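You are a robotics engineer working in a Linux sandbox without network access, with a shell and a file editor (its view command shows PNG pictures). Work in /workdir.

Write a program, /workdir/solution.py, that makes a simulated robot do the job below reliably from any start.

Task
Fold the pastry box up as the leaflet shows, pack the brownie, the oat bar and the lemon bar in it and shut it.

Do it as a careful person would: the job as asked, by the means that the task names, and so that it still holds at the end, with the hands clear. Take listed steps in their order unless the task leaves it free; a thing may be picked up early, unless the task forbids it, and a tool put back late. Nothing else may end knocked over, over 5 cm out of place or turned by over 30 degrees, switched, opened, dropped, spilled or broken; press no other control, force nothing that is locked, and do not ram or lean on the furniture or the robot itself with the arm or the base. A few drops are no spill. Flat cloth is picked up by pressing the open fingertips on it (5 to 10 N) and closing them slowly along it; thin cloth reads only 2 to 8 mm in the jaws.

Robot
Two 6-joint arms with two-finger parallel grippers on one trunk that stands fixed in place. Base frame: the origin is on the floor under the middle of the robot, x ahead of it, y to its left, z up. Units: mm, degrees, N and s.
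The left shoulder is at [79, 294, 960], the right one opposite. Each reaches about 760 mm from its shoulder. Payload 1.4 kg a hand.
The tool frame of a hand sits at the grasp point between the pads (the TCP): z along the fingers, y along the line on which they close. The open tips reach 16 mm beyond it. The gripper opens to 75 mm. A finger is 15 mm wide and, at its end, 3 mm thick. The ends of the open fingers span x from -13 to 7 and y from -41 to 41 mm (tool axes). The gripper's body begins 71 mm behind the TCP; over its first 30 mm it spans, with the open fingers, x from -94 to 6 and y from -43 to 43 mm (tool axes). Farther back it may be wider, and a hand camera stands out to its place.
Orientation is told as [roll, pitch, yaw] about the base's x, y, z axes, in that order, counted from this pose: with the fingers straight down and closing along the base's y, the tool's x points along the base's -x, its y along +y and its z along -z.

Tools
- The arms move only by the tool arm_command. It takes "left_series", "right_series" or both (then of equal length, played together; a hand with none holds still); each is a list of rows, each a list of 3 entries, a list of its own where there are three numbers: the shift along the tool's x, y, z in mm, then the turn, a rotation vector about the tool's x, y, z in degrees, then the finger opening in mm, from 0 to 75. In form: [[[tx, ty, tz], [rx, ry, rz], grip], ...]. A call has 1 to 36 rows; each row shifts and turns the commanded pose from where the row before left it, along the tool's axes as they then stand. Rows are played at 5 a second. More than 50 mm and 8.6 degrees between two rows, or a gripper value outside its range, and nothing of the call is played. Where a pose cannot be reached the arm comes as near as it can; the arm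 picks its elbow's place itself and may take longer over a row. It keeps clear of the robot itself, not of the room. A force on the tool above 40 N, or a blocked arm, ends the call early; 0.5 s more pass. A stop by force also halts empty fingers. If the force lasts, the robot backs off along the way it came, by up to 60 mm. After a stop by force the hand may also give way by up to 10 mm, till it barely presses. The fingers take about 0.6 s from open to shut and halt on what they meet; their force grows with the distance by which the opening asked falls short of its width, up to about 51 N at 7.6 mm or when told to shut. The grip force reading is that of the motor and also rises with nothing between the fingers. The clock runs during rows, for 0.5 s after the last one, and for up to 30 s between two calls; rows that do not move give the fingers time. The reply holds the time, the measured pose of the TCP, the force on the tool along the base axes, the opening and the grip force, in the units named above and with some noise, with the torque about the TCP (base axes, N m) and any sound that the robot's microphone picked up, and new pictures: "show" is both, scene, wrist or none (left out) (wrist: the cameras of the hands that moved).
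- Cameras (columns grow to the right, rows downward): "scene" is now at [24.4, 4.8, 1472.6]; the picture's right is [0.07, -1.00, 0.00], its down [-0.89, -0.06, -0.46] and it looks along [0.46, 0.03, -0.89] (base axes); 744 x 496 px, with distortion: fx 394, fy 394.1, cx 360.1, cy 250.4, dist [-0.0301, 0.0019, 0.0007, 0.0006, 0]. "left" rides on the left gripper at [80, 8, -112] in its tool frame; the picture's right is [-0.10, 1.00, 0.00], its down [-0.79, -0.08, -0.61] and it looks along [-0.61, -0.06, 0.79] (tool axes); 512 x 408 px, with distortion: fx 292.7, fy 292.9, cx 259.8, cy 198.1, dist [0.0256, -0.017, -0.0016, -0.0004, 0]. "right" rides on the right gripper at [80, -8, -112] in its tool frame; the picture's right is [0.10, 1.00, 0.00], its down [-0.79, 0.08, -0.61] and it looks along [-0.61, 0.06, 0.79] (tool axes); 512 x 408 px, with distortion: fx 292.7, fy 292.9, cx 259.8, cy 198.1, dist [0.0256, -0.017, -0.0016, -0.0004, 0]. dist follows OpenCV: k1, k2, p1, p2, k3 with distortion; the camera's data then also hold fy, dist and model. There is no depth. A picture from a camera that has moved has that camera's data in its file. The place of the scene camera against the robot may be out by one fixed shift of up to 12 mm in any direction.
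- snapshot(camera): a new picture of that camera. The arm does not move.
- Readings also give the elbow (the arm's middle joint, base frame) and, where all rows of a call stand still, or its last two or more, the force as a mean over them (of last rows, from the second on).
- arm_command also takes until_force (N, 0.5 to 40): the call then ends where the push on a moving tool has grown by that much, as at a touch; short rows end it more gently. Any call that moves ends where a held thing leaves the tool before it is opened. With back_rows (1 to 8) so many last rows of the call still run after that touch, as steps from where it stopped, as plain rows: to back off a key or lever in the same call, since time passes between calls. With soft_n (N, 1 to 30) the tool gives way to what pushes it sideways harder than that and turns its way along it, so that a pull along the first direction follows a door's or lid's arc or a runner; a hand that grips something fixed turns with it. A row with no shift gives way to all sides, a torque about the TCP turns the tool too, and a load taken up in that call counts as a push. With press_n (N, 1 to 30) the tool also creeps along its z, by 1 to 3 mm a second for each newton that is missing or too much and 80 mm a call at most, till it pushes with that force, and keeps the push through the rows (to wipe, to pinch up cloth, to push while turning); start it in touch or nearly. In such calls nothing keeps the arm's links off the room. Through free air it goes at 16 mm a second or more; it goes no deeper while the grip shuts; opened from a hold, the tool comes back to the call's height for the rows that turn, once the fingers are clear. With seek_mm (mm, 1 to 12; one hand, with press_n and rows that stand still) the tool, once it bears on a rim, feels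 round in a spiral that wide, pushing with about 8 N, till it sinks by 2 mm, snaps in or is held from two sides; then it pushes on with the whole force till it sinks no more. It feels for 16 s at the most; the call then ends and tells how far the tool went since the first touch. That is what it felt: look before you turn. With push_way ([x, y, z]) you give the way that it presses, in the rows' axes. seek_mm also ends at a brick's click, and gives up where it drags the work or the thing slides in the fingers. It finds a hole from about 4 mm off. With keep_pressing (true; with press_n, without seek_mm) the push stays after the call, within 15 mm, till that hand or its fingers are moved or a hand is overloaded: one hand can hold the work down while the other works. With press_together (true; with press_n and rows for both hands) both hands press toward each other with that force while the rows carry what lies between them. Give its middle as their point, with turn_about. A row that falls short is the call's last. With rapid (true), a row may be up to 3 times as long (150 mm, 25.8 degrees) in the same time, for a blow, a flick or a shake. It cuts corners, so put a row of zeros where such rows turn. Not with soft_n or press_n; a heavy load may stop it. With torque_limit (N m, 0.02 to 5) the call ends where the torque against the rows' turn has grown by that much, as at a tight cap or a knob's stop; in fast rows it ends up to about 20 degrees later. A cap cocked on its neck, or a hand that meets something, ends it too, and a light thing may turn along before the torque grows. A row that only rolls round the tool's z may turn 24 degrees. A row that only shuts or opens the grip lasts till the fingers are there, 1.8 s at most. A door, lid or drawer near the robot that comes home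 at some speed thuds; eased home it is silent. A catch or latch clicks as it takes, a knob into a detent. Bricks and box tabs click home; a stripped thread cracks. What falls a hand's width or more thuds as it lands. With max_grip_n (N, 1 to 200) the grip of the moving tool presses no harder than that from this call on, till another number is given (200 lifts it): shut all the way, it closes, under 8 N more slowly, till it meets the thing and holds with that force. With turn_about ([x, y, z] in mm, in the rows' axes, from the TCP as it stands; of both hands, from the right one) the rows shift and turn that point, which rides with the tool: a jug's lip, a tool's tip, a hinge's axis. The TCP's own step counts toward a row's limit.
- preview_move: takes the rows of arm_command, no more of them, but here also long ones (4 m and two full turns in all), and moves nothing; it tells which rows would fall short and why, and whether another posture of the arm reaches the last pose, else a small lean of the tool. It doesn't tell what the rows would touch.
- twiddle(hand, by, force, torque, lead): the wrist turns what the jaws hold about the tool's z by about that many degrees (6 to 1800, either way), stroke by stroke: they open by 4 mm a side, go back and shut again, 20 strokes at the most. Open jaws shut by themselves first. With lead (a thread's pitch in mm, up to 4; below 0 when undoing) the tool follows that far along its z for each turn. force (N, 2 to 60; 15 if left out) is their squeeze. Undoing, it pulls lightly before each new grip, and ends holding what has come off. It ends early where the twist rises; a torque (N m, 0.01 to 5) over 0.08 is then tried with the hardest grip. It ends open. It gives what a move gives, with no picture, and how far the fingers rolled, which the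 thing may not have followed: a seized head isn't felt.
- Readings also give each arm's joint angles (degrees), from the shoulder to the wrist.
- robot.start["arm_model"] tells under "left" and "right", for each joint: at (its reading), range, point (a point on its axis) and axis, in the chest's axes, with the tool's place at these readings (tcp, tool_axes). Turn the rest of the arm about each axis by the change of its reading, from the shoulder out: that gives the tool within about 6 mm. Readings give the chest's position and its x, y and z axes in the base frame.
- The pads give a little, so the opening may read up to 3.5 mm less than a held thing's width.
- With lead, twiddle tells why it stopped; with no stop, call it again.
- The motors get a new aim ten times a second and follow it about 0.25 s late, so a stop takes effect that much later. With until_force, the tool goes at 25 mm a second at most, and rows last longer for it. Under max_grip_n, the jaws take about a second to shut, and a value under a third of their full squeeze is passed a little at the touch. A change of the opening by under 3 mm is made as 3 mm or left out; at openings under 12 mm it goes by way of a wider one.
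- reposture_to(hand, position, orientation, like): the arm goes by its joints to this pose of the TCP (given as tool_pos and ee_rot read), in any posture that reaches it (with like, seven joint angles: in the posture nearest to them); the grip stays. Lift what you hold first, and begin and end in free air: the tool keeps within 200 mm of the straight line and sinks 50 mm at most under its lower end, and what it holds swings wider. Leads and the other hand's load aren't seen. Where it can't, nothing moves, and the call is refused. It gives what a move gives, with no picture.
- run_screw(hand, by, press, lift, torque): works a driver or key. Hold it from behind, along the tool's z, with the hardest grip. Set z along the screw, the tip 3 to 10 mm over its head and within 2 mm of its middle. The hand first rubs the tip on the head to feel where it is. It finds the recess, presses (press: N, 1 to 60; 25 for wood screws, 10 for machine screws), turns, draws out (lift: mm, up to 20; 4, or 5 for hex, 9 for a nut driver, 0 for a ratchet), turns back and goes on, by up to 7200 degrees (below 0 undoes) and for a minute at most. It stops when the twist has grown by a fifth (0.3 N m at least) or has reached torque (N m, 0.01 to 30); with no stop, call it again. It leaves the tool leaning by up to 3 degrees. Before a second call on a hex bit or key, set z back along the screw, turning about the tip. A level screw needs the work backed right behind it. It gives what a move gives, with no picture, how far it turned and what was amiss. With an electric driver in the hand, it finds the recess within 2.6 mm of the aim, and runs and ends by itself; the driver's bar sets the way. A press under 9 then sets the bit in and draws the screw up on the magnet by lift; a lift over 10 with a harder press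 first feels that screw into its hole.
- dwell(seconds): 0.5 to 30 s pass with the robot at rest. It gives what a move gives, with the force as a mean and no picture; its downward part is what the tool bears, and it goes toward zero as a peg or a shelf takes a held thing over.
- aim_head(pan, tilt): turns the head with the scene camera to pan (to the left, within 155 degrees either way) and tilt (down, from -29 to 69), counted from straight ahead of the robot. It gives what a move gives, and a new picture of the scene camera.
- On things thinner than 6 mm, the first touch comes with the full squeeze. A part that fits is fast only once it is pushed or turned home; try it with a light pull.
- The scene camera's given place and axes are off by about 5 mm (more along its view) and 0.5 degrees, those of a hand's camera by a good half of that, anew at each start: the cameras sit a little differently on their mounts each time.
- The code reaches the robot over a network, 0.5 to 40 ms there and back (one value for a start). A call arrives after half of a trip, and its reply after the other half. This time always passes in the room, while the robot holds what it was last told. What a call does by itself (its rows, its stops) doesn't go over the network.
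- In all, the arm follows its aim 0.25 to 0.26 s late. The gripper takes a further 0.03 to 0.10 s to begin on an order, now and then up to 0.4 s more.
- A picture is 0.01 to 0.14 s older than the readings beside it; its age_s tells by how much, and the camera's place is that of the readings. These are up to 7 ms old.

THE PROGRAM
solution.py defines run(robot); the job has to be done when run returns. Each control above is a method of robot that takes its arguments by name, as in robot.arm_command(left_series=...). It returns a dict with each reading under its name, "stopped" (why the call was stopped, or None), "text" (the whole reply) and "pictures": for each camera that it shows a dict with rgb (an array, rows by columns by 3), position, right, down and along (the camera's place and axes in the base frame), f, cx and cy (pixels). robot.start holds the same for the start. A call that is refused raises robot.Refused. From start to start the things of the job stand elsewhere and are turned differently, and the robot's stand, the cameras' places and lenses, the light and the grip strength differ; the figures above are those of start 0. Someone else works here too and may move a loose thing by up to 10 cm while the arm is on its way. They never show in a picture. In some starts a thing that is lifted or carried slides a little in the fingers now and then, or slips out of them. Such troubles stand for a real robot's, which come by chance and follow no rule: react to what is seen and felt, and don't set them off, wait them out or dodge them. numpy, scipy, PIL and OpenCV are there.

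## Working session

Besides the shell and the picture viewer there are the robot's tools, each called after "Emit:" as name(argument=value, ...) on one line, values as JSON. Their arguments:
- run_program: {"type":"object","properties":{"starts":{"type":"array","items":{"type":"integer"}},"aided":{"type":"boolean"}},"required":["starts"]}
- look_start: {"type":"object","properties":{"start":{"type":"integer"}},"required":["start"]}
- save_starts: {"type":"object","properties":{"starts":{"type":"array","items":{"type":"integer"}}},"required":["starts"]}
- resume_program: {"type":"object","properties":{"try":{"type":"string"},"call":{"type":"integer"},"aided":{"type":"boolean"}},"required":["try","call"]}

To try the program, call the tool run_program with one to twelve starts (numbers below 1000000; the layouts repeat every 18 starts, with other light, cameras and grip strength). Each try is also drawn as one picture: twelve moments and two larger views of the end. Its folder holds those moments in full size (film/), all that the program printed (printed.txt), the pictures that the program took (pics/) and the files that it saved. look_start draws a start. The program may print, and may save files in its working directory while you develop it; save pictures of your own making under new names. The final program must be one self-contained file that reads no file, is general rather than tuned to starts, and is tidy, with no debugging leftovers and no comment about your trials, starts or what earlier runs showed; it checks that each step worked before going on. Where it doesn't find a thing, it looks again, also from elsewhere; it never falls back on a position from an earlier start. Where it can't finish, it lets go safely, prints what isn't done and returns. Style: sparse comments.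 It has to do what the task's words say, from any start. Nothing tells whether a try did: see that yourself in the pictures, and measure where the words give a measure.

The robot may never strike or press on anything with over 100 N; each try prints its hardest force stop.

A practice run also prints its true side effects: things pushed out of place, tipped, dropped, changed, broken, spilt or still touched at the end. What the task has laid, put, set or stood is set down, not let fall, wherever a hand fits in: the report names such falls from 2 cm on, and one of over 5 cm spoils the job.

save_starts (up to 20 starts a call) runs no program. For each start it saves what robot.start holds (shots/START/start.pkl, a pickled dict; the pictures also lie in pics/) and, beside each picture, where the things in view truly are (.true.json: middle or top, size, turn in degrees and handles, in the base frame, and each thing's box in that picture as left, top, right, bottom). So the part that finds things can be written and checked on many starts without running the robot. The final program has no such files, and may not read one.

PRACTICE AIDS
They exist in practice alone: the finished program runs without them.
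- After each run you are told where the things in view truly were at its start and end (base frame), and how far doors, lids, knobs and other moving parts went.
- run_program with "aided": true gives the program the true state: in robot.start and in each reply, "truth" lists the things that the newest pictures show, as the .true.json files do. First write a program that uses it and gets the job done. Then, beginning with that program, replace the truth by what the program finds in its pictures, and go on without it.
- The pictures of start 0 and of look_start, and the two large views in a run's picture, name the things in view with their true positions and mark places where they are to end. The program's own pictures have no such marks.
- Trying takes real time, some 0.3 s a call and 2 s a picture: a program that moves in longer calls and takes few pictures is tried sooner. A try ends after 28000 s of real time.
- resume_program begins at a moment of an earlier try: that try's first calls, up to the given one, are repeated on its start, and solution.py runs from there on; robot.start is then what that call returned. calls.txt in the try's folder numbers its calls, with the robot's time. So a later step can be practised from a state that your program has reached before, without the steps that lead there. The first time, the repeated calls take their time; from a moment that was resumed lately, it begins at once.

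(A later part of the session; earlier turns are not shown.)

```bash
cd /workdir && cat w.py && cat solution.py
```

```text
from dev import *
from phys import tbox,now
import re
GIVE=vec(0.3,0.19,0.24,3.0,3.3,4.0)
def leaning(side,T,force,point=TIP):
    q=joints_for(side,T)
    if q is None: return T
    p=apply(T,point)
    lever=np.array([apply(skeleton(side,q+d)[0],point)-p for d in np.eye(6)*0.01])/math.radians(0.01)/1000
    return skeleton(side,q+GIVE*(lever@force))[0]
def chest_gap(S):
    d=np.c_[np.maximum(S[:,0]-169,0),np.maximum(abs(S[:,1])-380,0),np.maximum(np.maximum(800-S[:,2],S[:,2]-860),0)]
    return float((np.linalg.norm(d,axis=1)-S[:,3]).min())
BASE={k:np.eye(4) for k in SIDE}
JOINT_LO[2]=30
def room(side,T): return slack(side,BASE[side]@T)
def margin(side,T,w=60):
    T=BASE[side]@T; s=slack(side,T)
    if s<0: return s-50
    return min(3*(s-2),chest_gap(arm_spheres(side,T,w)[:-2]))
def eased(side,T):
    p=apply(T,TIP); a=np.cross(unit((p-(60,300*SIDE[side],0))*(1,1,0)),Z)
    for t in range(0,45,2):
        U=about(p,a,t)@T
        if room(side,U)>3: return U
    return T
def play(self,paths,grips=None,**options):
    count=max(len(p) for p in paths.values()); rows={}
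    for side,path in paths.items():
        hand=self.hands[side]; grip=(grips or {}).get(side,hand.grip); grip=list(grip) if np.ndim(grip) else [grip]
        rows[side]=[(T,hand.as_read(T),float(np.clip(grip[min(i,len(grip)-1)],0,75))) for i,T in enumerate(path+path[-1:]*(count-len(path)))]
    worst=999
    for i in list(range(0,count,3))+[count-1]:
        S=[arm_spheres(s,rows[s][i][0] if s in paths else self.aim[s],self.hands[s].grip) for s in SIDE]
        if S[0] is not None and S[1] is not None: worst=min(worst,gap(*S))
    if worst<15: print('   GAP',round(worst))
    if worst<-3: raise Failed('arms collide')
    done=0
    while done<count:
        series={s+'_series':[] for s in paths}; source=[]; last={s:self.hands[s].command for s in paths}
        for i in range(done,count):
            parts=max(steps_between(last[s],rows[s][i][1],49,8.5) for s in paths)
            if len(source)+parts>36 and source: break
            for s in paths:
                d=blend(np.eye(4),inv(last[s])@rows[s][i][1],1); steps=[blend(np.eye(4),d,k/parts) for k in range(parts+1)]
                for a,b in zip(steps,steps[1:]):
                    e=inv(a)@b; series[s+'_series'].append([e[:3,3].tolist(),rotvec(e[:3,:3]).tolist(),rows[s][i][2]])
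                last[s]=rows[s][i][1]
            source+=[i]*parts
        self.reading=self.robot.arm_command(**series,**options); why=self.reading['stopped']; i=source[-1]
        if why:
            m=re.search(r'row (\d+)',why); i=source[min(int(m.group(1)),len(source))-1] if m else i
        for s in paths:
            self.aim[s],self.hands[s].command,self.hands[s].grip=rows[s][i]
            if why: self.hands[s].command,self.aim[s]=read_pose(self.reading,s),self.pose(s)
        if why and 'left the tool' not in why:
            if 'until_force' in options: return False
            raise Failed(why)
        done=i+1
    return True
Rig.play=play
def resync(rig,side):
    h=rig.hands[side]; d=inv(h.command)@read_pose(rig.reading,side)
    if np.linalg.norm(d[:3,3])>4 or np.linalg.norm(rotvec(d[:3,:3]))>1.5:
        print('   RESYNC',side,d[:3,3],rotvec(d[:3,:3]))
        rig.reading=rig.robot.reposture_to(hand=side,position=h.command[:3,3].tolist(),orientation=Rotation.from_matrix(h.command[:3,:3]@DOWN).as_euler('xyz',degrees=True).tolist(),like=rig.reading[side+'_joint angles'])
def park_at(side): return tip_at((260,300*SIDE[side],980),attitude(0))
class Crease:
    def __init__(s,name,h,u,reach,span):
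        s.name,s.h0,s.u,s.reach,s.span=name,vec(*h,1.5),vec(*u,0),reach,span; s.a=np.cross(s.u,Z); s.put(0,1)
    def put(s,along,flip):
        s.h=s.h0+along*s.a; s.flip=flip; s.R=attitude(math.degrees(math.atan2(s.u[1],s.u[0]))+90*flip); s.out=np.sign(s.R[:,1]@s.u); return s
    def at(s,angle,r,n=0): return s.h+rot(s.a,angle)@(r*s.u+n*Z)
    def jaws(s,inner,lean,w,skew=0):
        S=rot(s.a,lean); return tip_at(inner+S@s.u*w/2,S@s.R@rot(Y,skew))
    def inner(s,w): return TIP-s.out*Y*(w/2+1.5)
CR={c.name:c for c in [Crease('right side',(91.3,0),(1,0),55.3,60),Crease('left side',(-91.3,0),(-1,0),55.3,60),
    Crease('inner wall',(0,-158.5),(0,-1),53.5,20),Crease('right lid wing',(86.8,260),(1,0),47.4,35),Crease('left lid wing',(-86.8,260),(-1,0),47.4,35),
    Crease('lid flap',(0,334),(0,1),47.6,50)]}
class Job:
    def __init__(s,rig):
        s.rig=rig; s.safe=95
        for k in SIDE: BASE[k]=inv(rig.hands[k].base)
    def see(s,tag=''):
        s.box=tbox(s.rig,tag); return s.box
    def ang(s,side,*names):
        s.rig.look(side); r=s.rig.robot
        if any(n not in r.fresh for n in names): s.rig.look('scene')
        v=[round(r.truth[n]['now'],1) for n in names]; return v[0] if len(v)==1 else v
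    def opening(s,side): return s.rig.reading[side+'_opening']
    def squeeze_force(s,side): return s.rig.reading[side+'_gripper_force']
    def force(s,side): return s.box[:3,:3].T@s.rig.reading[side+'_ft_force']
    def where(s,side): return inv(s.box)@s.rig.pose(side)
    def world(s,side,T,force=None,point=TIP):
        return s.box@T if force is None else leaning(side,s.box@T,s.box[:3,:3]@force,point)
    def go(s,side,poses,grip=None,force=None,point=TIP,**o):
        forces=force if np.ndim(force)==2 else [force]*len(poses)
        return s.rig.play({side:[s.world(side,T,f,point) for T,f in zip(poses,forces)]},None if grip is None else {side:grip},**o)
    def rise(s,side,back=0):
        rig=s.rig
        if back: rig.play({side:[eased(side,T) for T in rig.line(side,rig.aim[side]@frame((0,0,-back)),step=15)]})
        up=TABLE+s.safe-apply(rig.aim[side],TIP)[2]
        if up>0: rig.play({side:[eased(side,T) for T in rig.line(side,shifted(rig.aim[side],up*Z),step=20)]})
    def fly(s,side,T,grip=None):
        rig=s.rig; T=s.box@T; up=max(TABLE+s.safe-apply(T,TIP)[2],0); s.rise(side)
        over=eased(side,shifted(T,up*Z)); rig.play({side:[eased(side,U) for U in rig.swing(side,over,TABLE+s.safe)]+[over]*2},None if grip is None else {side:grip}); resync(rig,side)
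        rig.play({side:[eased(side,shifted(T,z*Z)) for z in list(np.arange(up,20,-15))[1:]+[z for z in (20,12,7,3) if z<up]]+[T]})
    def park(s,side):
        s.rise(side); s.rig.play({side:s.rig.swing(side,park_at(side),TABLE+s.safe)}); resync(s.rig,side)
    def choose(s,c,fold):
        best=[]
        for side in SIDE:
            for flip in (1,-1):
                for along in np.linspace(-c.span,c.span,5):
                    c.put(along,flip); w=c.reach+8
                    m0=min(margin(side,s.box@c.jaws(c.at(0,0),0,x),x) for x in (3,w))
                    if m0<0: continue
                    if fold:
                        for g in (0,-12,12,-24,24,-36,36):
                            m=min([m0]+[margin(side,s.box@c.jaws(c.at(90+l,15),l,3,g),3) for l in (0,30,62)])
                            best.append((min(m,25)-abs(along)/20-abs(g)/4,side,along,flip,g,m))
                    else:
                        lean=max([0]+[l for l in (23,31,39,47,55,59) if min(margin(side,s.box@c.jaws(c.at(0,0),k,w-8)) for k in (l/2,l))>8])
                        best.append((min(m0,25)-abs(along)/20+lean,side,along,flip,lean,m0))
        _,side,along,flip,g,m=max(best); c.put(along,flip); print('  choose',c.name,side,along,flip,g,round(m))
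        if m<0: raise Failed('no way')
        return side,g
    def angle(s,side,c):
        return round(sum(s.ang(side,'inner wall','wall top')),1) if c.name=='inner wall' else s.ang(side,c.name)
    def pinch(s,side,c,A0,top,G=14,P=22,at=1.0,rate=0.25,hold=4):
        w=c.reach*cosd(A0)-at
        def pose(th,w=w): return c.jaws(c.at(th,at,1.5),th-math.degrees(2.7/w),w)
        s.fly(side,shifted(pose(0,w+7),3*Z),w+7)
        print('  pinch',c.name,'err',(s.where(side)-shifted(pose(0,w+7),3*Z))[:3,3],end=' ')
        s.go(side,[shifted(pose(0,w+7),1.5*Z)]+[pose(0,w+7)]*7,force=[-P*Z*min(1,k/5) for k in range(8)])
        s.go(side,[pose(0,w+4)]+[pose(0)]*5,w-7,force=-P*Z,max_grip_n=G); th=0
        print('from %.1f w %.1f o %.1f g %.0f F'%(A0,w,s.opening(side),s.squeeze_force(side)),s.force(side),end=' ')
        while th<top and s.squeeze_force(side)>2.5:
            nx=min(top,th+(7 if th==0 else 4)); fs=np.arange(th,nx+0.01,1 if th==0 else rate)[1:]
            s.rig.play({side:[s.world(side,pose(f),-P*Z,TIP+(c.inner(w)-TIP)*min(1,f/3)) for f in fs]}); th=nx
            if th%8==7 or s.squeeze_force(side)<2.5: print('%d:%.1f/%.0f'%(th,s.opening(side),s.squeeze_force(side)),end=' ')
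        if s.squeeze_force(side)>2.5:
            s.rig.robot.dwell(seconds=hold); print('top',s.angle(side,c),s.force(side),end=' ')
            back=np.arange(th,th*0.45,-3); s.go(side,[pose(f) for f in back],force=-P*Z,point=c.inner(w)); th=back[-1]
        s.go(side,[pose(th),shifted(pose(th),3*Z)]); s.rig.set_grip(side,w+10); s.rise(side,35)
        A=s.angle(side,c); print('set',A); return A
    def lift(s,c,want=27,A=0):
        for k in range(6):
            s.see(); side,lean=s.choose(c,False)
            A=s.pinch(side,c,A,min(lean,67-round(A)),rate=0.25 if A<10 else 0.5)
            if A>=want: return A
        raise Failed('lift')
    def squeeze(s,side,c,A0,P=12):
        w=min(71,c.reach*cosd(A0)+9); base=c.at(0,-1.5,1.5)
        s.fly(side,shifted(c.jaws(base,0,w),3*Z),w+3)
        s.go(side,[c.jaws(base,0,w)]*4,force=[-P*Z*k/3 for k in range(4)],point=c.inner(w))
        ws=list(np.linspace(w,3,int(w/3.2)))
        s.rig.play({side:[s.world(side,c.jaws(base,0,x),-P*Z,c.inner(x)) for x in ws+[3,3]]},{side:ws},max_grip_n=30)
        print('  squeeze',c.name,s.ang(side,c.name),'o',s.opening(side),end=' ')
    def fold(s,c,A0,top=152,hold=8,rho=15):
        s.see(); side,g=s.choose(c,True); s.squeeze(side,c,A0)
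        s.go(side,[c.jaws(c.at(90,r,3),0,6) for r in (3,8,rho)]+[c.jaws(c.at(90,rho,3),0,6,g*k/6) for k in range(7)],6)
        face=lambda th: c.jaws(c.at(th,rho,1.5),th-90,3,g)
        s.go(side,[face(90)]*4,0,max_grip_n=200)
        ths=np.linspace(90,top,16); s.go(side,[face(t) for t in ths],force=[-Z*(1+(t-90)/20) for t in ths]); s.rig.robot.dwell(seconds=hold)
        print('top',s.ang(side,c.name),'hand',math.degrees(math.acos(-s.where(side)[2,2])).__round__(1),end=' ')
        s.go(side,[face(t) for t in np.linspace(top,88,12)]); s.rig.set_grip(side,30); s.rise(side)
        A=s.ang(side,c.name); print('set',A); return A
    def spot(s,side,p,pitch=0,dyaw=0):
        P=apply(s.box,vec(p[0],p[1],3)); return inv(s.box)@tip_at(P,attitude(heading(side,P)+dyaw,pitch),toe if pitch else TIP)
    def slide(s,target,spots,N=8):
        T={side:s.spot(side,p) for side,p in spots.items()}
        for side in T:
            s.fly(side,shifted(T[side],3*Z),0); s.go(side,[T[side]]*4,force=[-N*Z*k/3 for k in range(4)])
        n=max(4,int(max(np.linalg.norm(((target-s.box)@T[k])[:3,3]) for k in T)/3)); paths={}
        for side in T:
            way=unit(((target-s.box)@T[side])[:3,3]); home=s.box@T[side]
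            paths[side]=[leaning(side,frame((blend(s.box,target,k/n)@T[side])[:3,3],home[:3,:3]),-N*Z+0.5*N*way) for k in range(n+1)]
            paths[side]+=[frame((target@T[side])[:3,3]+z*Z,home[:3,:3]) for z in (0,5)]
        s.rig.play(paths)
        for side in T: s.park(side)

    # ---- two hands
    def holder(s,side,others,spots):
        best=None
        for p in spots:
            for pitch,dy in ((0,0),(0,50),(0,-50),(15,0),(30,0),(42,0)):
                T=s.spot(side,p,pitch,dy); W=s.box@T; m=margin(side,W,0)
                if m<5: continue
                S=arm_spheres(side,BASE[side]@W,0); S[:,:3]=apply(inv(BASE[side]),S[:,:3])
                g=min(gap(S,o) for o in others); wall=gap(hand_spheres(T,0),s.walls)
                score=min(g-35,m,3*wall,20)-np.hypot(*p)/25-pitch/20
                if best is None or score>best[0]: best=score,T,(p,pitch,dy,round(g),round(m),round(wall))
        return best
    def press(s,side,T,N=22):
        s.fly(side,shifted(T,3*Z),0); s.go(side,[T]*7,force=[-N*Z*min(1,k/5) for k in range(7)],point=toe); s.held=T
        print('  press',side,s.force(side),end=' ')
    def unpress(s,side):
        s.go(side,[s.held,shifted(s.held,3*Z)]); s.park(side)
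    def spheres(s,side,T,w):
        S=arm_spheres(side,BASE[side]@s.box@T,w); S[:,:3]=apply(inv(BASE[side]),S[:,:3]); return S
    def pair(s,variants,spots):
        found=[]
        for key,side,path,ws,cost in variants:
            pick=np.linspace(0,len(path)-1,5).astype(int)
            m=min(margin(side,s.box@path[i],ws[i]) for i in pick)
            if m>3: found.append((min(m,20)-cost,key,side,[s.spheres(side,path[i],ws[i]) for i in pick[::2]]))
        found.sort(key=lambda f:-f[0]); best=None
        for side in SIDE:
            for score,key,_,S in [f for f in found if f[2]==side][:4]:
                h=s.holder(OTHER[side],S,spots)
                if h and (best is None or score+2*h[0]>best[0]): best=score+2*h[0],key,side,h
        print('  pair',best[1],best[2],round(best[0]),best[3][2]); return best[1],best[2],best[3][1]
    def ear_path(s,sx,sy,lean_out,flip,pitch,roll,top=150):
        e1,e2=-sx*X,sy*Y; o=vec(sx*(91.3+lean_out),sy*93.5,40)
        R=attitude(90*flip,pitch); R=rot(Y,roll)@R; k=np.sign(R[:,1]@e1)
        corners=[]
        for (x0,x1) in ((-4,-28),(7,7)):
            for (y0,y1) in ((0,0),(3,6)):
                a,b=R@(vec(x0,k*y0,16)-TIP),R@(vec(x1,k*y1,-4)-TIP); corners+=[a,a+(b-a)*(14.8-a[2])/(b[2]-a[2])]
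        corners=np.array(corners); path=[];ws=[];fs=[]
        for al in np.r_[np.arange(-25,100,7.0),np.linspace(100,top,9)]:
            d=e2*cosd(al)+e1*sind(al); m=-e1*cosd(al)+e2*sind(al)
            touch=corners[np.argsort(corners@m)[:2]].mean(0); c=o+d*(40-touch@d)+m*(1.5-(corners@m).min())
            w=48 if al<100 else ((c-o)@e1+1.5)/abs(R[:,1]@e1)
            path.append(tip_at(c-k*R[:,1]*w/2,R)); ws.append(w); fs.append(-m*np.clip(al/35,0,3)*(1 if al<100 else abs(m*e2)))
        return path,ws,fs
    def ear(s,sx,sy,top=150):
        lr='right' if sx>0 else 'left'; name=lr+(' back ear' if sy>0 else ' front ear'); s.see()
        out=48*cosd(now(s.rig,lr+' side'))
        variants=[((flip,pitch,roll),side,*s.ear_path(sx,sy,out,flip,pitch,roll)[:2],abs(pitch)/4+abs(roll)/2) for side in SIDE for flip in (1,-1) for pitch in (0,15,30,-15) for roll in (0,10,-10)]
        spots=[(x,y) for x in (-50,0,50) for y in (-125,-70,-20,30,80,125,180,240)]
        key,side,H=s.pair(variants,spots); s.press(OTHER[side],H)
        path,ws,fs=s.ear_path(sx,sy,out,*key,top)
        s.fly(side,path[0],ws[0]); n=18
        s.go(side,path[:n],ws[:n],force=np.array(fs[:n]),max_grip_n=200); print(name,s.ang(side,name,lr+' side'),'err',(s.where(side)-path[n-1])[:3,3],end=' ')
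        s.go(side,path[n:],ws[n:],force=np.array(fs[n:])); s.rig.robot.dwell(seconds=8); print('top',s.ang(side,name,lr+' side'),'err',(s.where(side)-path[-1])[:3,3],'o',s.opening(side),round(ws[-1],1),end=' ')
        s.go(side,path[:13:-1],ws[:13:-1]); s.rise(side); print('set',s.ang(side,name,lr+' side'))
        s.park(side); s.unpress(OTHER[side])
    walls=np.array([(x,y,z,2) for x in (-92,92) for y in range(-150,151,15) for z in (25,55)]+[(x,-205,32,2) for x in range(-85,86,17)]+[(x,y,55,2) for x in (-75,-60,-45,-33,33,45,60,75) for y in (-94,94)],float)
def saveJ(name,J): save(name,J.rig,J.box)
def loadJ(name,robot):
    rig,box=load(name,robot); J=Job(rig); J.box=box; return J
import sys; sys.path.insert(0,'/workdir')
from w import *
def run(robot):
    J=loadJ('right',robot)
    c=CR['left side']; J.fold(c,J.lift(c))
    for s in SIDE: J.park(s)
    J.see(); saveJ('sides',J)
    for sx,sy in ((1,-1),(-1,-1),(1,1),(-1,1)): J.ear(sx,sy)
    J.see(); saveJ('ears',J)
```

```bash
cd /workdir && cat src/a_geom.py && cat dev.py phys.py
```

```text
"""Folds the pastry box, packs the three cakes and shuts the lid."""
import math

import cv2
import numpy as np
from scipy.optimize import least_squares
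from scipy.spatial.transform import Rotation

X, Y, Z = np.eye(3)
TABLE = 740.0
CARD = 3.0
SIDE = {'left': 1, 'right': -1}
OTHER = {'left': 'right', 'right': 'left'}


class Failed(Exception):
    pass


def vec(*v):
    return np.array(v, float)


def unit(v):
    return np.asarray(v, float) / np.linalg.norm(v)


def rot(axis, deg):
    x, y, z = unit(axis)
    k = np.array([[0, -z, y], [z, 0, -x], [-y, x, 0]])
    t = math.radians(deg)
    return np.eye(3) + math.sin(t) * k + (1 - math.cos(t)) * k @ k


def from_rotvec(deg):
    size = np.linalg.norm(deg)
    return rot(deg, size) if size > 1e-12 else np.eye(3)


def rotvec(R):
    return Rotation.from_matrix(R).as_rotvec(degrees=True)


def sind(a):
    return math.sin(math.radians(a))


def cosd(a):
    return math.cos(math.radians(a))


def wrap(a, period=360):
    return (a + period / 2) % period - period / 2


def frame(p=(0, 0, 0), R=np.eye(3)):
    T = np.eye(4)
    T[:3, :3], T[:3, 3] = R, p
    return T


def inv(T):
    return frame(-T[:3, :3].T @ T[:3, 3], T[:3, :3].T)


def apply(T, P):
    return np.asarray(P, float) @ T[:3, :3].T + T[:3, 3]


def blend(A, B, t):
    turn = from_rotvec(t * rotvec(A[:3, :3].T @ B[:3, :3]))
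    return frame(A[:3, 3] + t * (B[:3, 3] - A[:3, 3]), A[:3, :3] @ turn)


def shifted(T, d):
    return frame(T[:3, 3] + d, T[:3, :3])


# ---------------------------------------------------------------- the arms

DOWN = np.diag([-1.0, 1, -1])
JOINT_LO = vec(-148, -88, 20, -88, 2, -118)
JOINT_HI = vec(173, 118, 175, 88, 178, 118)
UPPER, FORE, FORE_BEND = 264.0, math.hypot(245, 60), math.degrees(math.atan2(60, 245))
TIP = vec(1.5, 0, 16)


def attitude(yaw, pitch=0, roll=0):
    """Fingers down and the camera behind, heading yaw; pitch swings the tips ahead, roll to the left."""
    return rot(Z, yaw) @ rot(Y, -pitch) @ rot(X, roll) @ DOWN


def tip_at(p, R, point=TIP):
    return frame(np.asarray(p, float) - R @ point, R)


def skeleton(side, q):
    """The tool's pose and the places of shoulder, elbow and both wrist joints."""
    s = SIDE[side]
    out = vec(cosd(q[0]), -s * sind(q[0]), 0)
    across = vec(-out[1], out[0], 0)
    shoulder = vec(60, 300 * s, 960) + 20 * out
    elbow = shoulder + UPPER * (out * sind(q[1]) + Z * cosd(q[1]))
    a = q[1] + q[2] - FORE_BEND
    wrist = elbow + FORE * (out * sind(a) + Z * cosd(a))
    a = q[1] + q[2] + q[3]
    link = out * sind(a) + Z * cosd(a)
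    x0 = out * cosd(a) - Z * sind(a)
    z = link * sind(q[4]) - s * across * cosd(q[4])
    y0 = link * s * cosd(q[4]) + across * sind(q[4])
    x = x0 * cosd(q[5]) - s * y0 * sind(q[5])
    y = s * x0 * sind(q[5]) + y0 * cosd(q[5])
    knuckle = wrist + 74 * link
    return frame(knuckle + 44 * x + 166.3 * z, np.array([x, y, z]).T), (shoulder, elbow, wrist, knuckle)


def joints_for(side, T):
    s = SIDE[side]
    x, z = T[:3, 0], T[:3, 2]
    w = T[:3, 3] - 44 * x - 166.3 * z - vec(60, 300 * s, 960)
    az = math.atan2(w[1], w[0])
    out = vec(math.cos(az), math.sin(az), 0)
    across = vec(-out[1], out[0], 0)
    pitch = wrap(math.degrees(math.atan2(-z[2], z @ out)) - 90) + 90
    swing = math.degrees(math.asin(max(-1, min(1, z @ across))))
    r, h = math.hypot(w[0], w[1]) - 20 - 74 * cosd(pitch), w[2] + 74 * sind(pitch)
    c = (r * r + h * h - UPPER ** 2 - FORE ** 2) / (2 * UPPER * FORE)
    if abs(c) > 1:
        return None
    bend = math.acos(c)
    q1 = math.degrees(math.atan2(r, h) - math.atan2(FORE * math.sin(bend), UPPER + FORE * c))
    q2 = math.degrees(bend) + FORE_BEND
    x0 = -out * sind(pitch) - Z * cosd(pitch)
    y0 = across * cosd(swing) - (out * cosd(pitch) - Z * sind(pitch)) * sind(swing)
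    roll = math.degrees(math.atan2(x @ y0, x @ x0))
    return vec(-s * math.degrees(az), q1, q2, pitch + 90 - q1 - q2, 90 + s * swing, -s * roll)


def slack(side, T):
    """Degrees that the tightest joint has left at this pose."""
    q = joints_for(side, T)
    return -99.0 if q is None else float(min((q - JOINT_LO).min(), (JOINT_HI - q).min()))


def gravity_levers(side, q):
    """The weight's torque on each joint, in N m."""
    T, (shoulder, elbow, wrist, knuckle) = skeleton(side, q)
    s = SIDE[side]
    across = vec(s * sind(q[0]), cosd(q[0]), 0)
    link = (knuckle - wrist) / 74
    masses = [(12, (shoulder + elbow) / 2), (10, (elbow + wrist) / 2), (5, knuckle), (9, apply(T, (-40, 0, -105)))]
    pivots = [(shoulder, across), (elbow, across), (wrist, across), (knuckle, s * np.cross(link, across))]
    torque = np.zeros(6)
    for i, (p, axis) in enumerate(pivots):
        moment = sum(m * (c - p) for m, c in masses[i:])
        torque[i + 1] = (moment[0] * axis[1] - moment[1] * axis[0]) / 1000
    return torque


# Spheres (x, y, z, radius) in the tool frame; a finger's y counts from its pad.
FINGER = np.array([(1.5, 2, 11, 6), (-4, 3, 0, 11), (-3, 5, -18, 11), (-22, 5, -16, 11), (-5, 9, -38, 14),
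                   (-32, 9, -38, 14), (-48, 9, -46, 14), (-7, 12, -60, 16), (-40, 12, -62, 16), (-76, 12, -65, 16)], float)
PALM = np.array([(x, y, -84, 22) for x in (-11, -42, -73) for y in (-23, 23)]
                + [(-43, 0, z, 31) for z in (-110, -140, -170)] + [(-80, 0, -108, 18)]
                + [(10, 0, -125, 9), (35, 0, -125, 9), (60, 0, -125, 9), (88, 0, -122, 18)], float)


def hand_spheres(T, opening):
    fingers = FINGER + (0, opening / 2, 0, 0)
    local = np.vstack([fingers, fingers * (1, -1, 1, 1), PALM])
    return np.c_[apply(T, local[:, :3]), local[:, 3]]


def arm_spheres(side, T, opening):
    """Spheres that cover the hand and its arm, or None where the arm does not reach."""
    q = joints_for(side, T)
    if q is None:
        return None
    _, (shoulder, elbow, wrist, knuckle) = skeleton(side, q)
    across = vec(SIDE[side] * sind(q[0]), cosd(q[0]), 0)
    links = [(*(knuckle - 46 * np.cross(across, knuckle - wrist) / 74), 42), (*(wrist + knuckle) / 2, 38), (*wrist, 45)]
    links += [(*(wrist + t * (elbow - wrist)), 44) for t in (0.2, 0.4, 0.6)]
    links += [(*(wrist + t * (elbow - wrist)), 60) for t in (0.8, 1)]
    links += [(*(shoulder + t * (elbow - shoulder)), 45) for t in (0.5, 0.75)]
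    return np.vstack([hand_spheres(T, opening), links])


def gap(a, b):
    return float((np.linalg.norm(a[:, None, :3] - b[:, :3], axis=2) - a[:, None, 3] - b[:, 3]).min())


# ---------------------------------------------------------------- cameras

class View:
    """A picture with its lens; T is the camera's pose."""

    def __init__(self, picture, T=None):
        self.rgb = np.asarray(picture['rgb'])
        axes = np.array([picture['right'], picture['down'], picture['along']], float).T
        self.told = frame(picture['position'], Rotation.from_matrix(axes).as_matrix())
        self.T = self.told if T is None else T
        self.K = np.array([[picture['f'], 0, picture['cx']],
                           [0, picture.get('fy', picture['f']), picture['cy']], [0, 0, 1]], float)
        self.D = np.array(picture.get('dist', np.zeros(5)), float)

    def pixels(self, P, T=None):
        T = self.T if T is None else T
        Q = (np.asarray(P, float) - T[:3, 3]) @ T[:3, :3]
        depth = np.maximum(Q[..., 2], 1e-3)
        x, y = np.clip(Q[..., 0] / depth, -1.6, 1.6), np.clip(Q[..., 1] / depth, -1.6, 1.6)
        r = x * x + y * y
        k1, k2, p1, p2, k3 = self.D
        f = 1 + r * (k1 + r * (k2 + r * k3))
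        u = x * f + 2 * p1 * x * y + p2 * (r + 2 * x * x)
        v = y * f + p1 * (r + 2 * y * y) + 2 * p2 * x * y
        return np.stack([self.K[0, 0] * u + self.K[0, 2], self.K[1, 1] * v + self.K[1, 2]], -1)

    def inside(self, uv, border=5):
        h, w = self.rgb.shape[:2]
        return (uv[..., 0] > border) & (uv[..., 0] < w - 1 - border) & \
               (uv[..., 1] > border) & (uv[..., 1] < h - 1 - border)

    def rays(self, uv):
        n = cv2.undistortPoints(np.asarray(uv, float).reshape(-1, 1, 2), self.K, self.D).reshape(-1, 2)
        return np.c_[n, np.ones(len(n))] @ self.T[:3, :3].T

    def at_height(self, uv, z):
        r = self.rays(uv)
        return self.T[:3, 3] + r * ((z - self.T[2, 3]) / r[:, 2])[:, None]


def sample(image, uv, border=cv2.BORDER_REPLICATE):
    uv = np.asarray(uv, np.float32)
    if uv.ndim == 2:
        return sample(image, uv[:, None], border)[:, 0]
    return cv2.remap(image, uv[..., 0], uv[..., 1], cv2.INTER_LINEAR, borderMode=border)
import sys,pickle,os,time
sys.path.insert(0,'/workdir')
from core import *
np.set_printoptions(precision=1,suppress=True,linewidth=170)
class Counted:
    def __init__(s,robot,n=0): s.r=robot; s.n=n; s.start=robot.start; s.Refused=robot.Refused; s.truth={}
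    def __getattr__(s,k):
        f=getattr(s.r,k)
        def g(**a):
            s.n+=1; r=f(**a)
            for t in r.get('truth') or []: s.truth[t['name'].replace('pastry box ','')]=t
            if r.get('truth'): s.fresh=[t['name'].replace('pastry box ','') for t in r['truth']]
            for l in r['text'].split('\n'):
                if l.split(':')[0] not in r and 'joints allow' not in l and l.strip(): print('  [%d] TEXT'%s.n,l[:300])
            for k2 in r:
                if 'sound' in k2 or (k2=='stopped' and r[k2]): print('  [%d]'%s.n,k2,r[k2])
            return r
        return g
def save(name,rig,*rest):
    r=rig.robot; rig.robot=None; rd=rig.reading; rig.reading={k:v for k,v in rd.items() if k!='pictures'}
    pickle.dump((r.n,rig,rest),open(f'/workdir/ck/{name}.pkl','wb')); rig.robot=r; rig.reading=rd; print('CHECKPOINT',name,'call',r.n)
def load(name,robot):
    n,rig,rest=pickle.load(open(f'/workdir/ck/{name}.pkl','rb')); rig.robot=Counted(robot,n); return (rig,)+tuple(rest)
SHORT={'left side':'Ls','right side':'Rs','left front ear':'LFe','right front ear':'RFe','left back ear':'LBe','right back ear':'RBe','front wall':'FW','wall top':'WT','inner wall':'IW','back wall':'BW','lid':'lid','left lid wing':'Lw','right lid wing':'Rw','lid flap':'flap'}
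def truth(rig,tag='',cam='scene'):
    v=rig.look(cam); r=rig.robot; b=r.truth.get('pastry box')
    print(f'[{r.n}] {tag}:','(%d %d %d y%d t%d)'%(*b['centre'],b['yaw'],b['tilt']) if 'pastry box' in r.fresh else '',' '.join(f"{SHORT[k]}={r.truth[k]['now']:.0f}" for k in SHORT if k in r.fresh and abs(r.truth[k]['now'])>0.5))
    return v
def status(rig,side,box,tag=''):
    print('   ',tag,side,'tip',apply(inv(box),rig.tip(side)),'aim',apply(inv(box),apply(rig.aim[side],TIP)),'F',box[:3,:3].T@rig.reading[side+'_ft_force'],'open',rig.reading[side+'_opening'])
toe=vec(7,0,16)
def fly(rig,side,T,g=None,up=40):
    rig.play({side:rig.swing(side,shifted(T,up*Z),775+up)},{side:g} if g is not None else None); rig.play({side:[shifted(T,z*Z) for z in [u for u in range(up-15,25,-15)]+[25,15,10,7,4,2,0]]})
def away(rig,side,up=70):
    rig.move(side,shifted(rig.aim[side],up*Z),step=20); rig.play({side:rig.swing(side,park_pose(side),830)})
def heading(side,p): return math.degrees(math.atan2(p[1]-300*SIDE[side],p[0]-60))
def about(p,axis,deg): return frame(p)@frame(R=rot(axis,deg))@frame(-np.asarray(p,float))
def both(rig,tag,side,box):
    T=inv(box)@rig.pose(side); o=rig.reading[side+'_opening']
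    print('   ',tag,'tips',apply(T,(1.5,o/2,16)),apply(T,(1.5,-o/2,16)),'aimz',round(apply(inv(box)@rig.aim[side],TIP)[2]-apply(T,TIP)[2],1),'F',box[:3,:3].T@rig.reading[side+'_ft_force'],'open',o,'gf',rig.reading[side+'_gripper_force'])
def refind(rig,box,side,p,yaw=None,pitch=0,use=None):
    p=apply(box,p); T=tip_at(p,attitude(heading(side,p) if yaw is None else yaw,pitch))
    rig.play({side:rig.swing(side,T,p[2])+[T]}); b,c=locate_blank(rig.look(side),box,(20,10,5,3),use)
    d=inv(box)@b; print('   refind',d[:2,3],round(math.degrees(math.atan2(d[1,0],d[0,0])),1),c); return b
def ang(rig,side,name):
    rig.look(side); return rig.robot.truth[name]['now']
def pinch_lift(rig,box,side,h,u,reach,yaw,angles,G=13,P=8,name=None,rate=2,pitch=0,pt=TIP,back=0):
    a=np.cross(u,Z)
    def pose(inner,outer,press=0):
        d=outer-inner; R=rot(a,math.degrees(math.atan2(d[2],d@u)))@attitude(yaw,pitch)
        return box@tip_at((inner+outer)/2-press*Z,R,pt)
    def edge(th): return h+rot(a,th)@(u*reach-Z*1.2)
    i0=h-u*(72-reach)+Z*1.5; o0=edge(0)+u*3
    fly(rig,side,pose(i0,o0,-2),75)
    rig.play({side:[pose(i0,o0,p) for p in list(range(0,P,2))+[P,P,P]]})
    i1=i0+3*u
    rig.play({side:[pose(i1,edge(0),P)]*6},{side:40},max_grip_n=max(G,16)); rig.play({side:[pose(i1,edge(0),P)]*2},{side:40},max_grip_n=G); both(rig,'G%d P%d'%(G,P),side,box)
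    last=0; out=[]
    for th in angles:
        rig.play({side:[pose(i1,edge(t),P) for t in np.linspace(last,th,1+math.ceil(abs(th-last)/rate))[1:]]})
        out.append('%g:%.1f(%.0f)'%(th,ang(rig,side,name),rig.reading[side+'_gripper_force'])); last=th
        if rig.reading[side+'_gripper_force']<1: break
    if back and rig.reading[side+'_gripper_force']>=1:
        rig.play({side:[pose(i1,edge(t),P) for t in np.arange(last,back,-1.0)]})
    rig.set_grip(side,75); rig.move(side,rig.aim[side]@frame((0,0,-30)),step=10); rig.move(side,shifted(rig.aim[side],40*Z),step=20)
    print(' '.join(out),'end',ang(rig,side,name))
def hold(rig,box,side,p,pitch=25,press=6,dyaw=0):
    p=apply(box,vec(p[0],p[1],3)); T=tip_at(p,attitude(heading(side,p)+dyaw,pitch),toe)
    fly(rig,side,shifted(T,2*Z),0); rig.play({side:[shifted(T,-d*Z) for d in list(np.arange(0,press,2))+[press]*2]})
    print('   hold',side,rig.reading[side+'_ft_force'],apply(inv(box)@rig.pose(side),toe))
_play=Rig.play
def checked_play(self,paths,grips=None,**o):
    n=max(len(p) for p in paths.values()); worst=999
    for i in list(range(0,n,2))+[n-1]:
        S=[arm_spheres(s,paths[s][min(i,len(paths[s])-1)] if s in paths else self.aim[s],self.hands[s].grip) for s in SIDE]
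        if S[0] is not None and S[1] is not None: worst=min(worst,gap(*S))
    if worst<10: print('   GAP',round(worst))
    if worst<-3: raise Failed('arms collide')
    return _play(self,paths,grips,**o)
Rig.play=checked_play
def best_hold(box,side,others,near,need=30):
    best=None
    for x in range(-75,76,15):
        for y in range(-80,81,20):
            p=apply(box,(x,y,3))
            for pitch in (15,30,45,60):
                for dy,roll in ((0,0),(0,20),(0,-20)):
                    T=tip_at(p,attitude(heading(side,p)+dy,pitch,roll),toe)
                    if slack(side,T)<6: continue
                    g=min(gap(arm_spheres(side,T,0),S) for S in others)
                    c=np.hypot(x-near[0],y-near[1])+5*max(0,need-g)+0.2*abs(roll)+0.1*pitch
                    if best is None or c<best[0]: best=c,T,(x,y,pitch,roll,round(g))
    print('   best hold',best[2]); return best[1]
def press(rig,box,side,T,depth):
    fly(rig,side,shifted(T,2*Z),0); rig.play({side:[shifted(T,-d*Z) for d in list(np.arange(0,depth,2))+[depth]*2]})
    print('   hold',side,rig.reading[side+'_ft_force'],apply(inv(box)@rig.pose(side),toe))
def quiet(rig):
    rig.robot.aim_head(pan=150,tilt=-25)
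class Crease:
    def __init__(s,name,h,u,reach): s.name,s.h,s.u,s.reach=name,vec(*h,1.5),vec(*u,0),reach; s.a=np.cross(s.u,Z)
def pinch(rig,box,side,c,top,yaw,pitch=0,G=14,P=12,rate=2,at=1.5,every=10,twist=0,A0=0):
    pt=toe
    w=c.reach*cosd(A0)-at; phi=-math.degrees(2.5/w)
    def pose(th,press):
        R=rot(c.a,th); S=rot(c.a,th+phi); p=np.interp(th,(3,13),(pitch,pitch+twist))
        return box@tip_at(c.h+R@(at*c.u+1.5*Z)+S@c.u*w/2-press*Z,S@attitude(yaw,p),pt)
    fly(rig,side,pose(0,-2),w+9)
    rig.play({side:[pose(0,p) for p in list(range(0,P,2))+[P,P]]})
    rig.play({side:[pose(0,P)]*7},{side:w-15},max_grip_n=G); last=0
    print('  pinch',c.name,G,P,at,pitch,'Fz',rig.reading[side+'_ft_force'][2],end=': ')
    for th in list(range(0,top,every))+[top]:
        if th: rig.play({side:[pose(f,P) for f in np.arange(last+0.5,th+0.1,0.5) if f%rate==0 or (twist and 3<f<13)]})
        last=th; o=rig.reading[side+'_opening']; T=inv(box)@rig.pose(side); pi=min((apply(T,pt+k*Y*o/2)-c.h)@c.u for k in (1,-1))
        print('%d %.1f o%.1f in%.1f g%.0f'%(th,ang(rig,side,c.name),o,pi,rig.reading[side+'_gripper_force']),end=' | ')
        if rig.reading[side+'_gripper_force']<2: break
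    else: rig.play({side:[pose(f,P) for f in np.arange(top,max(top-30,13 if twist else 4),-3)]})
    rig.set_grip(side,w+14); rig.move(side,rig.aim[side]@frame((0,0,-50)),step=15); rig.move(side,shifted(rig.aim[side],30*Z),step=20)
    A=ang(rig,side,c.name); print('set',A); return A
def squeeze(rig,box,side,c,A0,tops,yaw,pitch=0,low=6):
    pt=toe if pitch>0 else TIP
    def pose(w,phi):
        R=rot(c.a,phi); return box@tip_at(c.h+R@(c.u*(w/2-1.5)+low*Z),R@attitude(yaw,pitch),pt)
    w=min(75,max(c.reach*cosd(A0),0)+20)
    fly(rig,side,shifted(pose(w-10,0),0*Z),w,up=70)
    for top,secs in tops:
        ws=np.linspace(w-10,3,10); rig.play({side:[pose(x,0) for x in ws]+[pose(3,0)]*3},{side:list(ws)+[0]},max_grip_n=200)
        print('  squeeze',c.name,ang(rig,side,c.name),'o',rig.reading[side+'_opening'],end=' ')
        rig.play({side:[pose(3,f) for f in np.linspace(0,top-90,1+int(abs(top-90)/4))]+[pose(3,top-90)]*2}); secs and rig.robot.dwell(seconds=secs); print('top',top,secs,ang(rig,side,c.name),end=' ')
        rig.play({side:[pose(3,f) for f in np.linspace(top-90,0,1+int(abs(top-90)/6))]})
        rig.play({side:[pose(x,0) for x in np.linspace(3,w-10,5)]+[pose(w-10,0)]},{side:list(np.linspace(3,w,5))})
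        A=ang(rig,side,c.name); print('set',A)
    rig.move(side,shifted(rig.aim[side],70*Z),step=20)
    return A

def flat_marks(*up):
    use=np.ones(len(MARK_AT),bool)
    for s in up: use&=~((MARK_AT[:,0]*s>90)&(abs(MARK_AT[:,1])<156))
    return use
def preview(rig,side,poses):
    last=rig.hands[side].command; rows=[]
    for T in poses:
        C=rig.hands[side].as_read(T); d=inv(last)@C; rows.append([d[:3,3].tolist(),rotvec(d[:3,:3]).tolist(),rig.hands[side].grip]); last=C
    return rig.robot.r.preview_move(**{side+'_series':rows})
from dev import *
OFF=None
LOCAL={'left side':(-91.3,0),'right side':(91.3,0),'front wall':(0,-96.7),'back wall':(0,96.7)}
def tbox(rig,tag='',cam='scene'):
    truth(rig,tag,cam); r=rig.robot
    P=[(LOCAL[k],r.truth[k]['pivot'][:2]) for k in LOCAL if k in r.fresh]
    if 'pastry box' in r.fresh: P.append(((0,0),r.truth['pastry box']['centre'][:2]))
    yaws=[]
    for k,off in (('left side',90),('right side',-90),('front wall',180),('back wall',0)):
        if k in r.fresh: a=r.truth[k]['axis']; yaws.append(wrap(math.degrees(math.atan2(a[1],a[0]))-off))
    yaw=np.mean(yaws); R=rot(Z,yaw)[:2,:2]
    c=np.mean([np.array(w)-R@l for l,w in P],0)
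    B=frame((*c,TABLE),rot(Z,yaw))
    return B if not hasattr(rig,'off') else rig.off@B
def now(rig,name): return rig.robot.truth[name]['now']
class Hinge:
    def __init__(s,name,h,u,reach,yaw):
        s.name,s.h,s.u,s.reach,s.R=name,vec(*h,1.5),vec(*u,0),reach,attitude(yaw); s.a=np.cross(s.u,Z)
    def at(s,angle,r,n=0): return s.h+rot(s.a,angle)@(r*s.u+n*Z)
    def jaws(s,inner,lean,w,press=0):
        S=rot(s.a,lean); return tip_at(inner+S@s.u*w/2-press*Z,S@s.R)
def go(rig,box,side,poses,grip=None,**o): return rig.play({side:[box@T for T in poses]},None if grip is None else {side:grip},**o)
def pinch(rig,box,side,c,A0,top,G=14,P=12,at=1.5,hold=5):
    w=c.reach*cosd(A0)-at; phi=-math.degrees(2.5/w)
    pose=lambda th,p: c.jaws(c.at(th,at,1.5),th+phi,w,p)
    fly(rig,side,box@pose(0,-2),w+9)
    go(rig,box,side,[pose(0,p) for p in list(range(0,P,2))+[P,P]])
    go(rig,box,side,[pose(0,P)]*7,w-15,max_grip_n=G); o=rig.reading[side+'_opening']
    go(rig,box,side,[pose(f,P) for f in np.r_[np.arange(1,min(top,18),1.0),np.arange(18,top+0.1,2.0)]]); rig.robot.dwell(seconds=hold)
    print('  pinch',c.name,'o',o,'top',ang(rig,side,c.name),'o',rig.reading[side+'_opening'],'g',rig.reading[side+'_gripper_force'],end=' ')
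    if rig.reading[side+'_gripper_force']>2: go(rig,box,side,[pose(f,P) for f in np.arange(top,top*0.45,-3)])
    rig.set_grip(side,w+14); rig.move(side,rig.aim[side]@frame((0,0,-50)),step=15); rig.move(side,shifted(rig.aim[side],30*Z),step=20)
    A=ang(rig,side,c.name); print('set',A); return A
def fold(rig,box,side,c,A0,top,hold=8,P=6,lean=50):
    w=c.reach*cosd(A0)+8; base=c.at(0,-1.5,1.5); rho=c.reach-20
    fly(rig,side,box@c.jaws(base,0,w,-2),w+4,up=70)
    ws=list(np.linspace(w,3,int(w/3.2)))
    go(rig,box,side,[c.jaws(base,0,w,p) for p in range(0,P,2)]+[c.jaws(base,0,x,P) for x in ws+[3,3]],[w+4]*(P//2)+ws,max_grip_n=30)
    print('  fold',c.name,ang(rig,side,c.name),'o',rig.reading[side+'_opening'],end=' ')
    go(rig,box,side,[c.jaws(c.at(90,r,3),0,6) for r in np.linspace(0,rho,7)],6)
    face=lambda th,p: c.jaws(c.at(th,rho,1.5),th-90,3,p)
    go(rig,box,side,[face(90,0)]*4,0,max_grip_n=200)
    go(rig,box,side,[face(th,min(4,(th-90)/4)) for th in np.linspace(90,min(top,90+lean),14)]); print('faces',ang(rig,side,c.name),end=' ')
    if top>90+lean:
        def push(th,p,w=12): return c.jaws(c.at(th,rho,-1.5)-rot(c.a,lean)@c.u*w,lean,w,p)
        go(rig,box,side,[push(th,6) for th in np.linspace(90+lean,top,8)],12)
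        p=6
        for k in range(2):
            err=(inv(box)@rig.pose(side))[2,3]-push(top,0)[2,3]; print('push',ang(rig,side,c.name),'err %.1f'%err,end=' ')
            p+=err; go(rig,box,side,[push(top,p)]*2)
        rig.robot.dwell(seconds=hold); print('held',ang(rig,side,c.name),end=' ')
        go(rig,box,side,[push(th,p*(th-90-lean)/(top-90-lean)+2) for th in np.linspace(top,90+lean,5)])
    else: rig.robot.dwell(seconds=hold)
    go(rig,box,side,[c.jaws(c.at(th,rho,6),th-90,12) for th in np.linspace(min(top,90+lean),90,8)],12)
    rig.set_grip(side,40); rig.move(side,shifted(rig.aim[side],60*Z),step=20)
    A=ang(rig,side,c.name); print('set',A); return A
def park(rig,side): rig.play({side:rig.swing(side,park_pose(side),870)})
```

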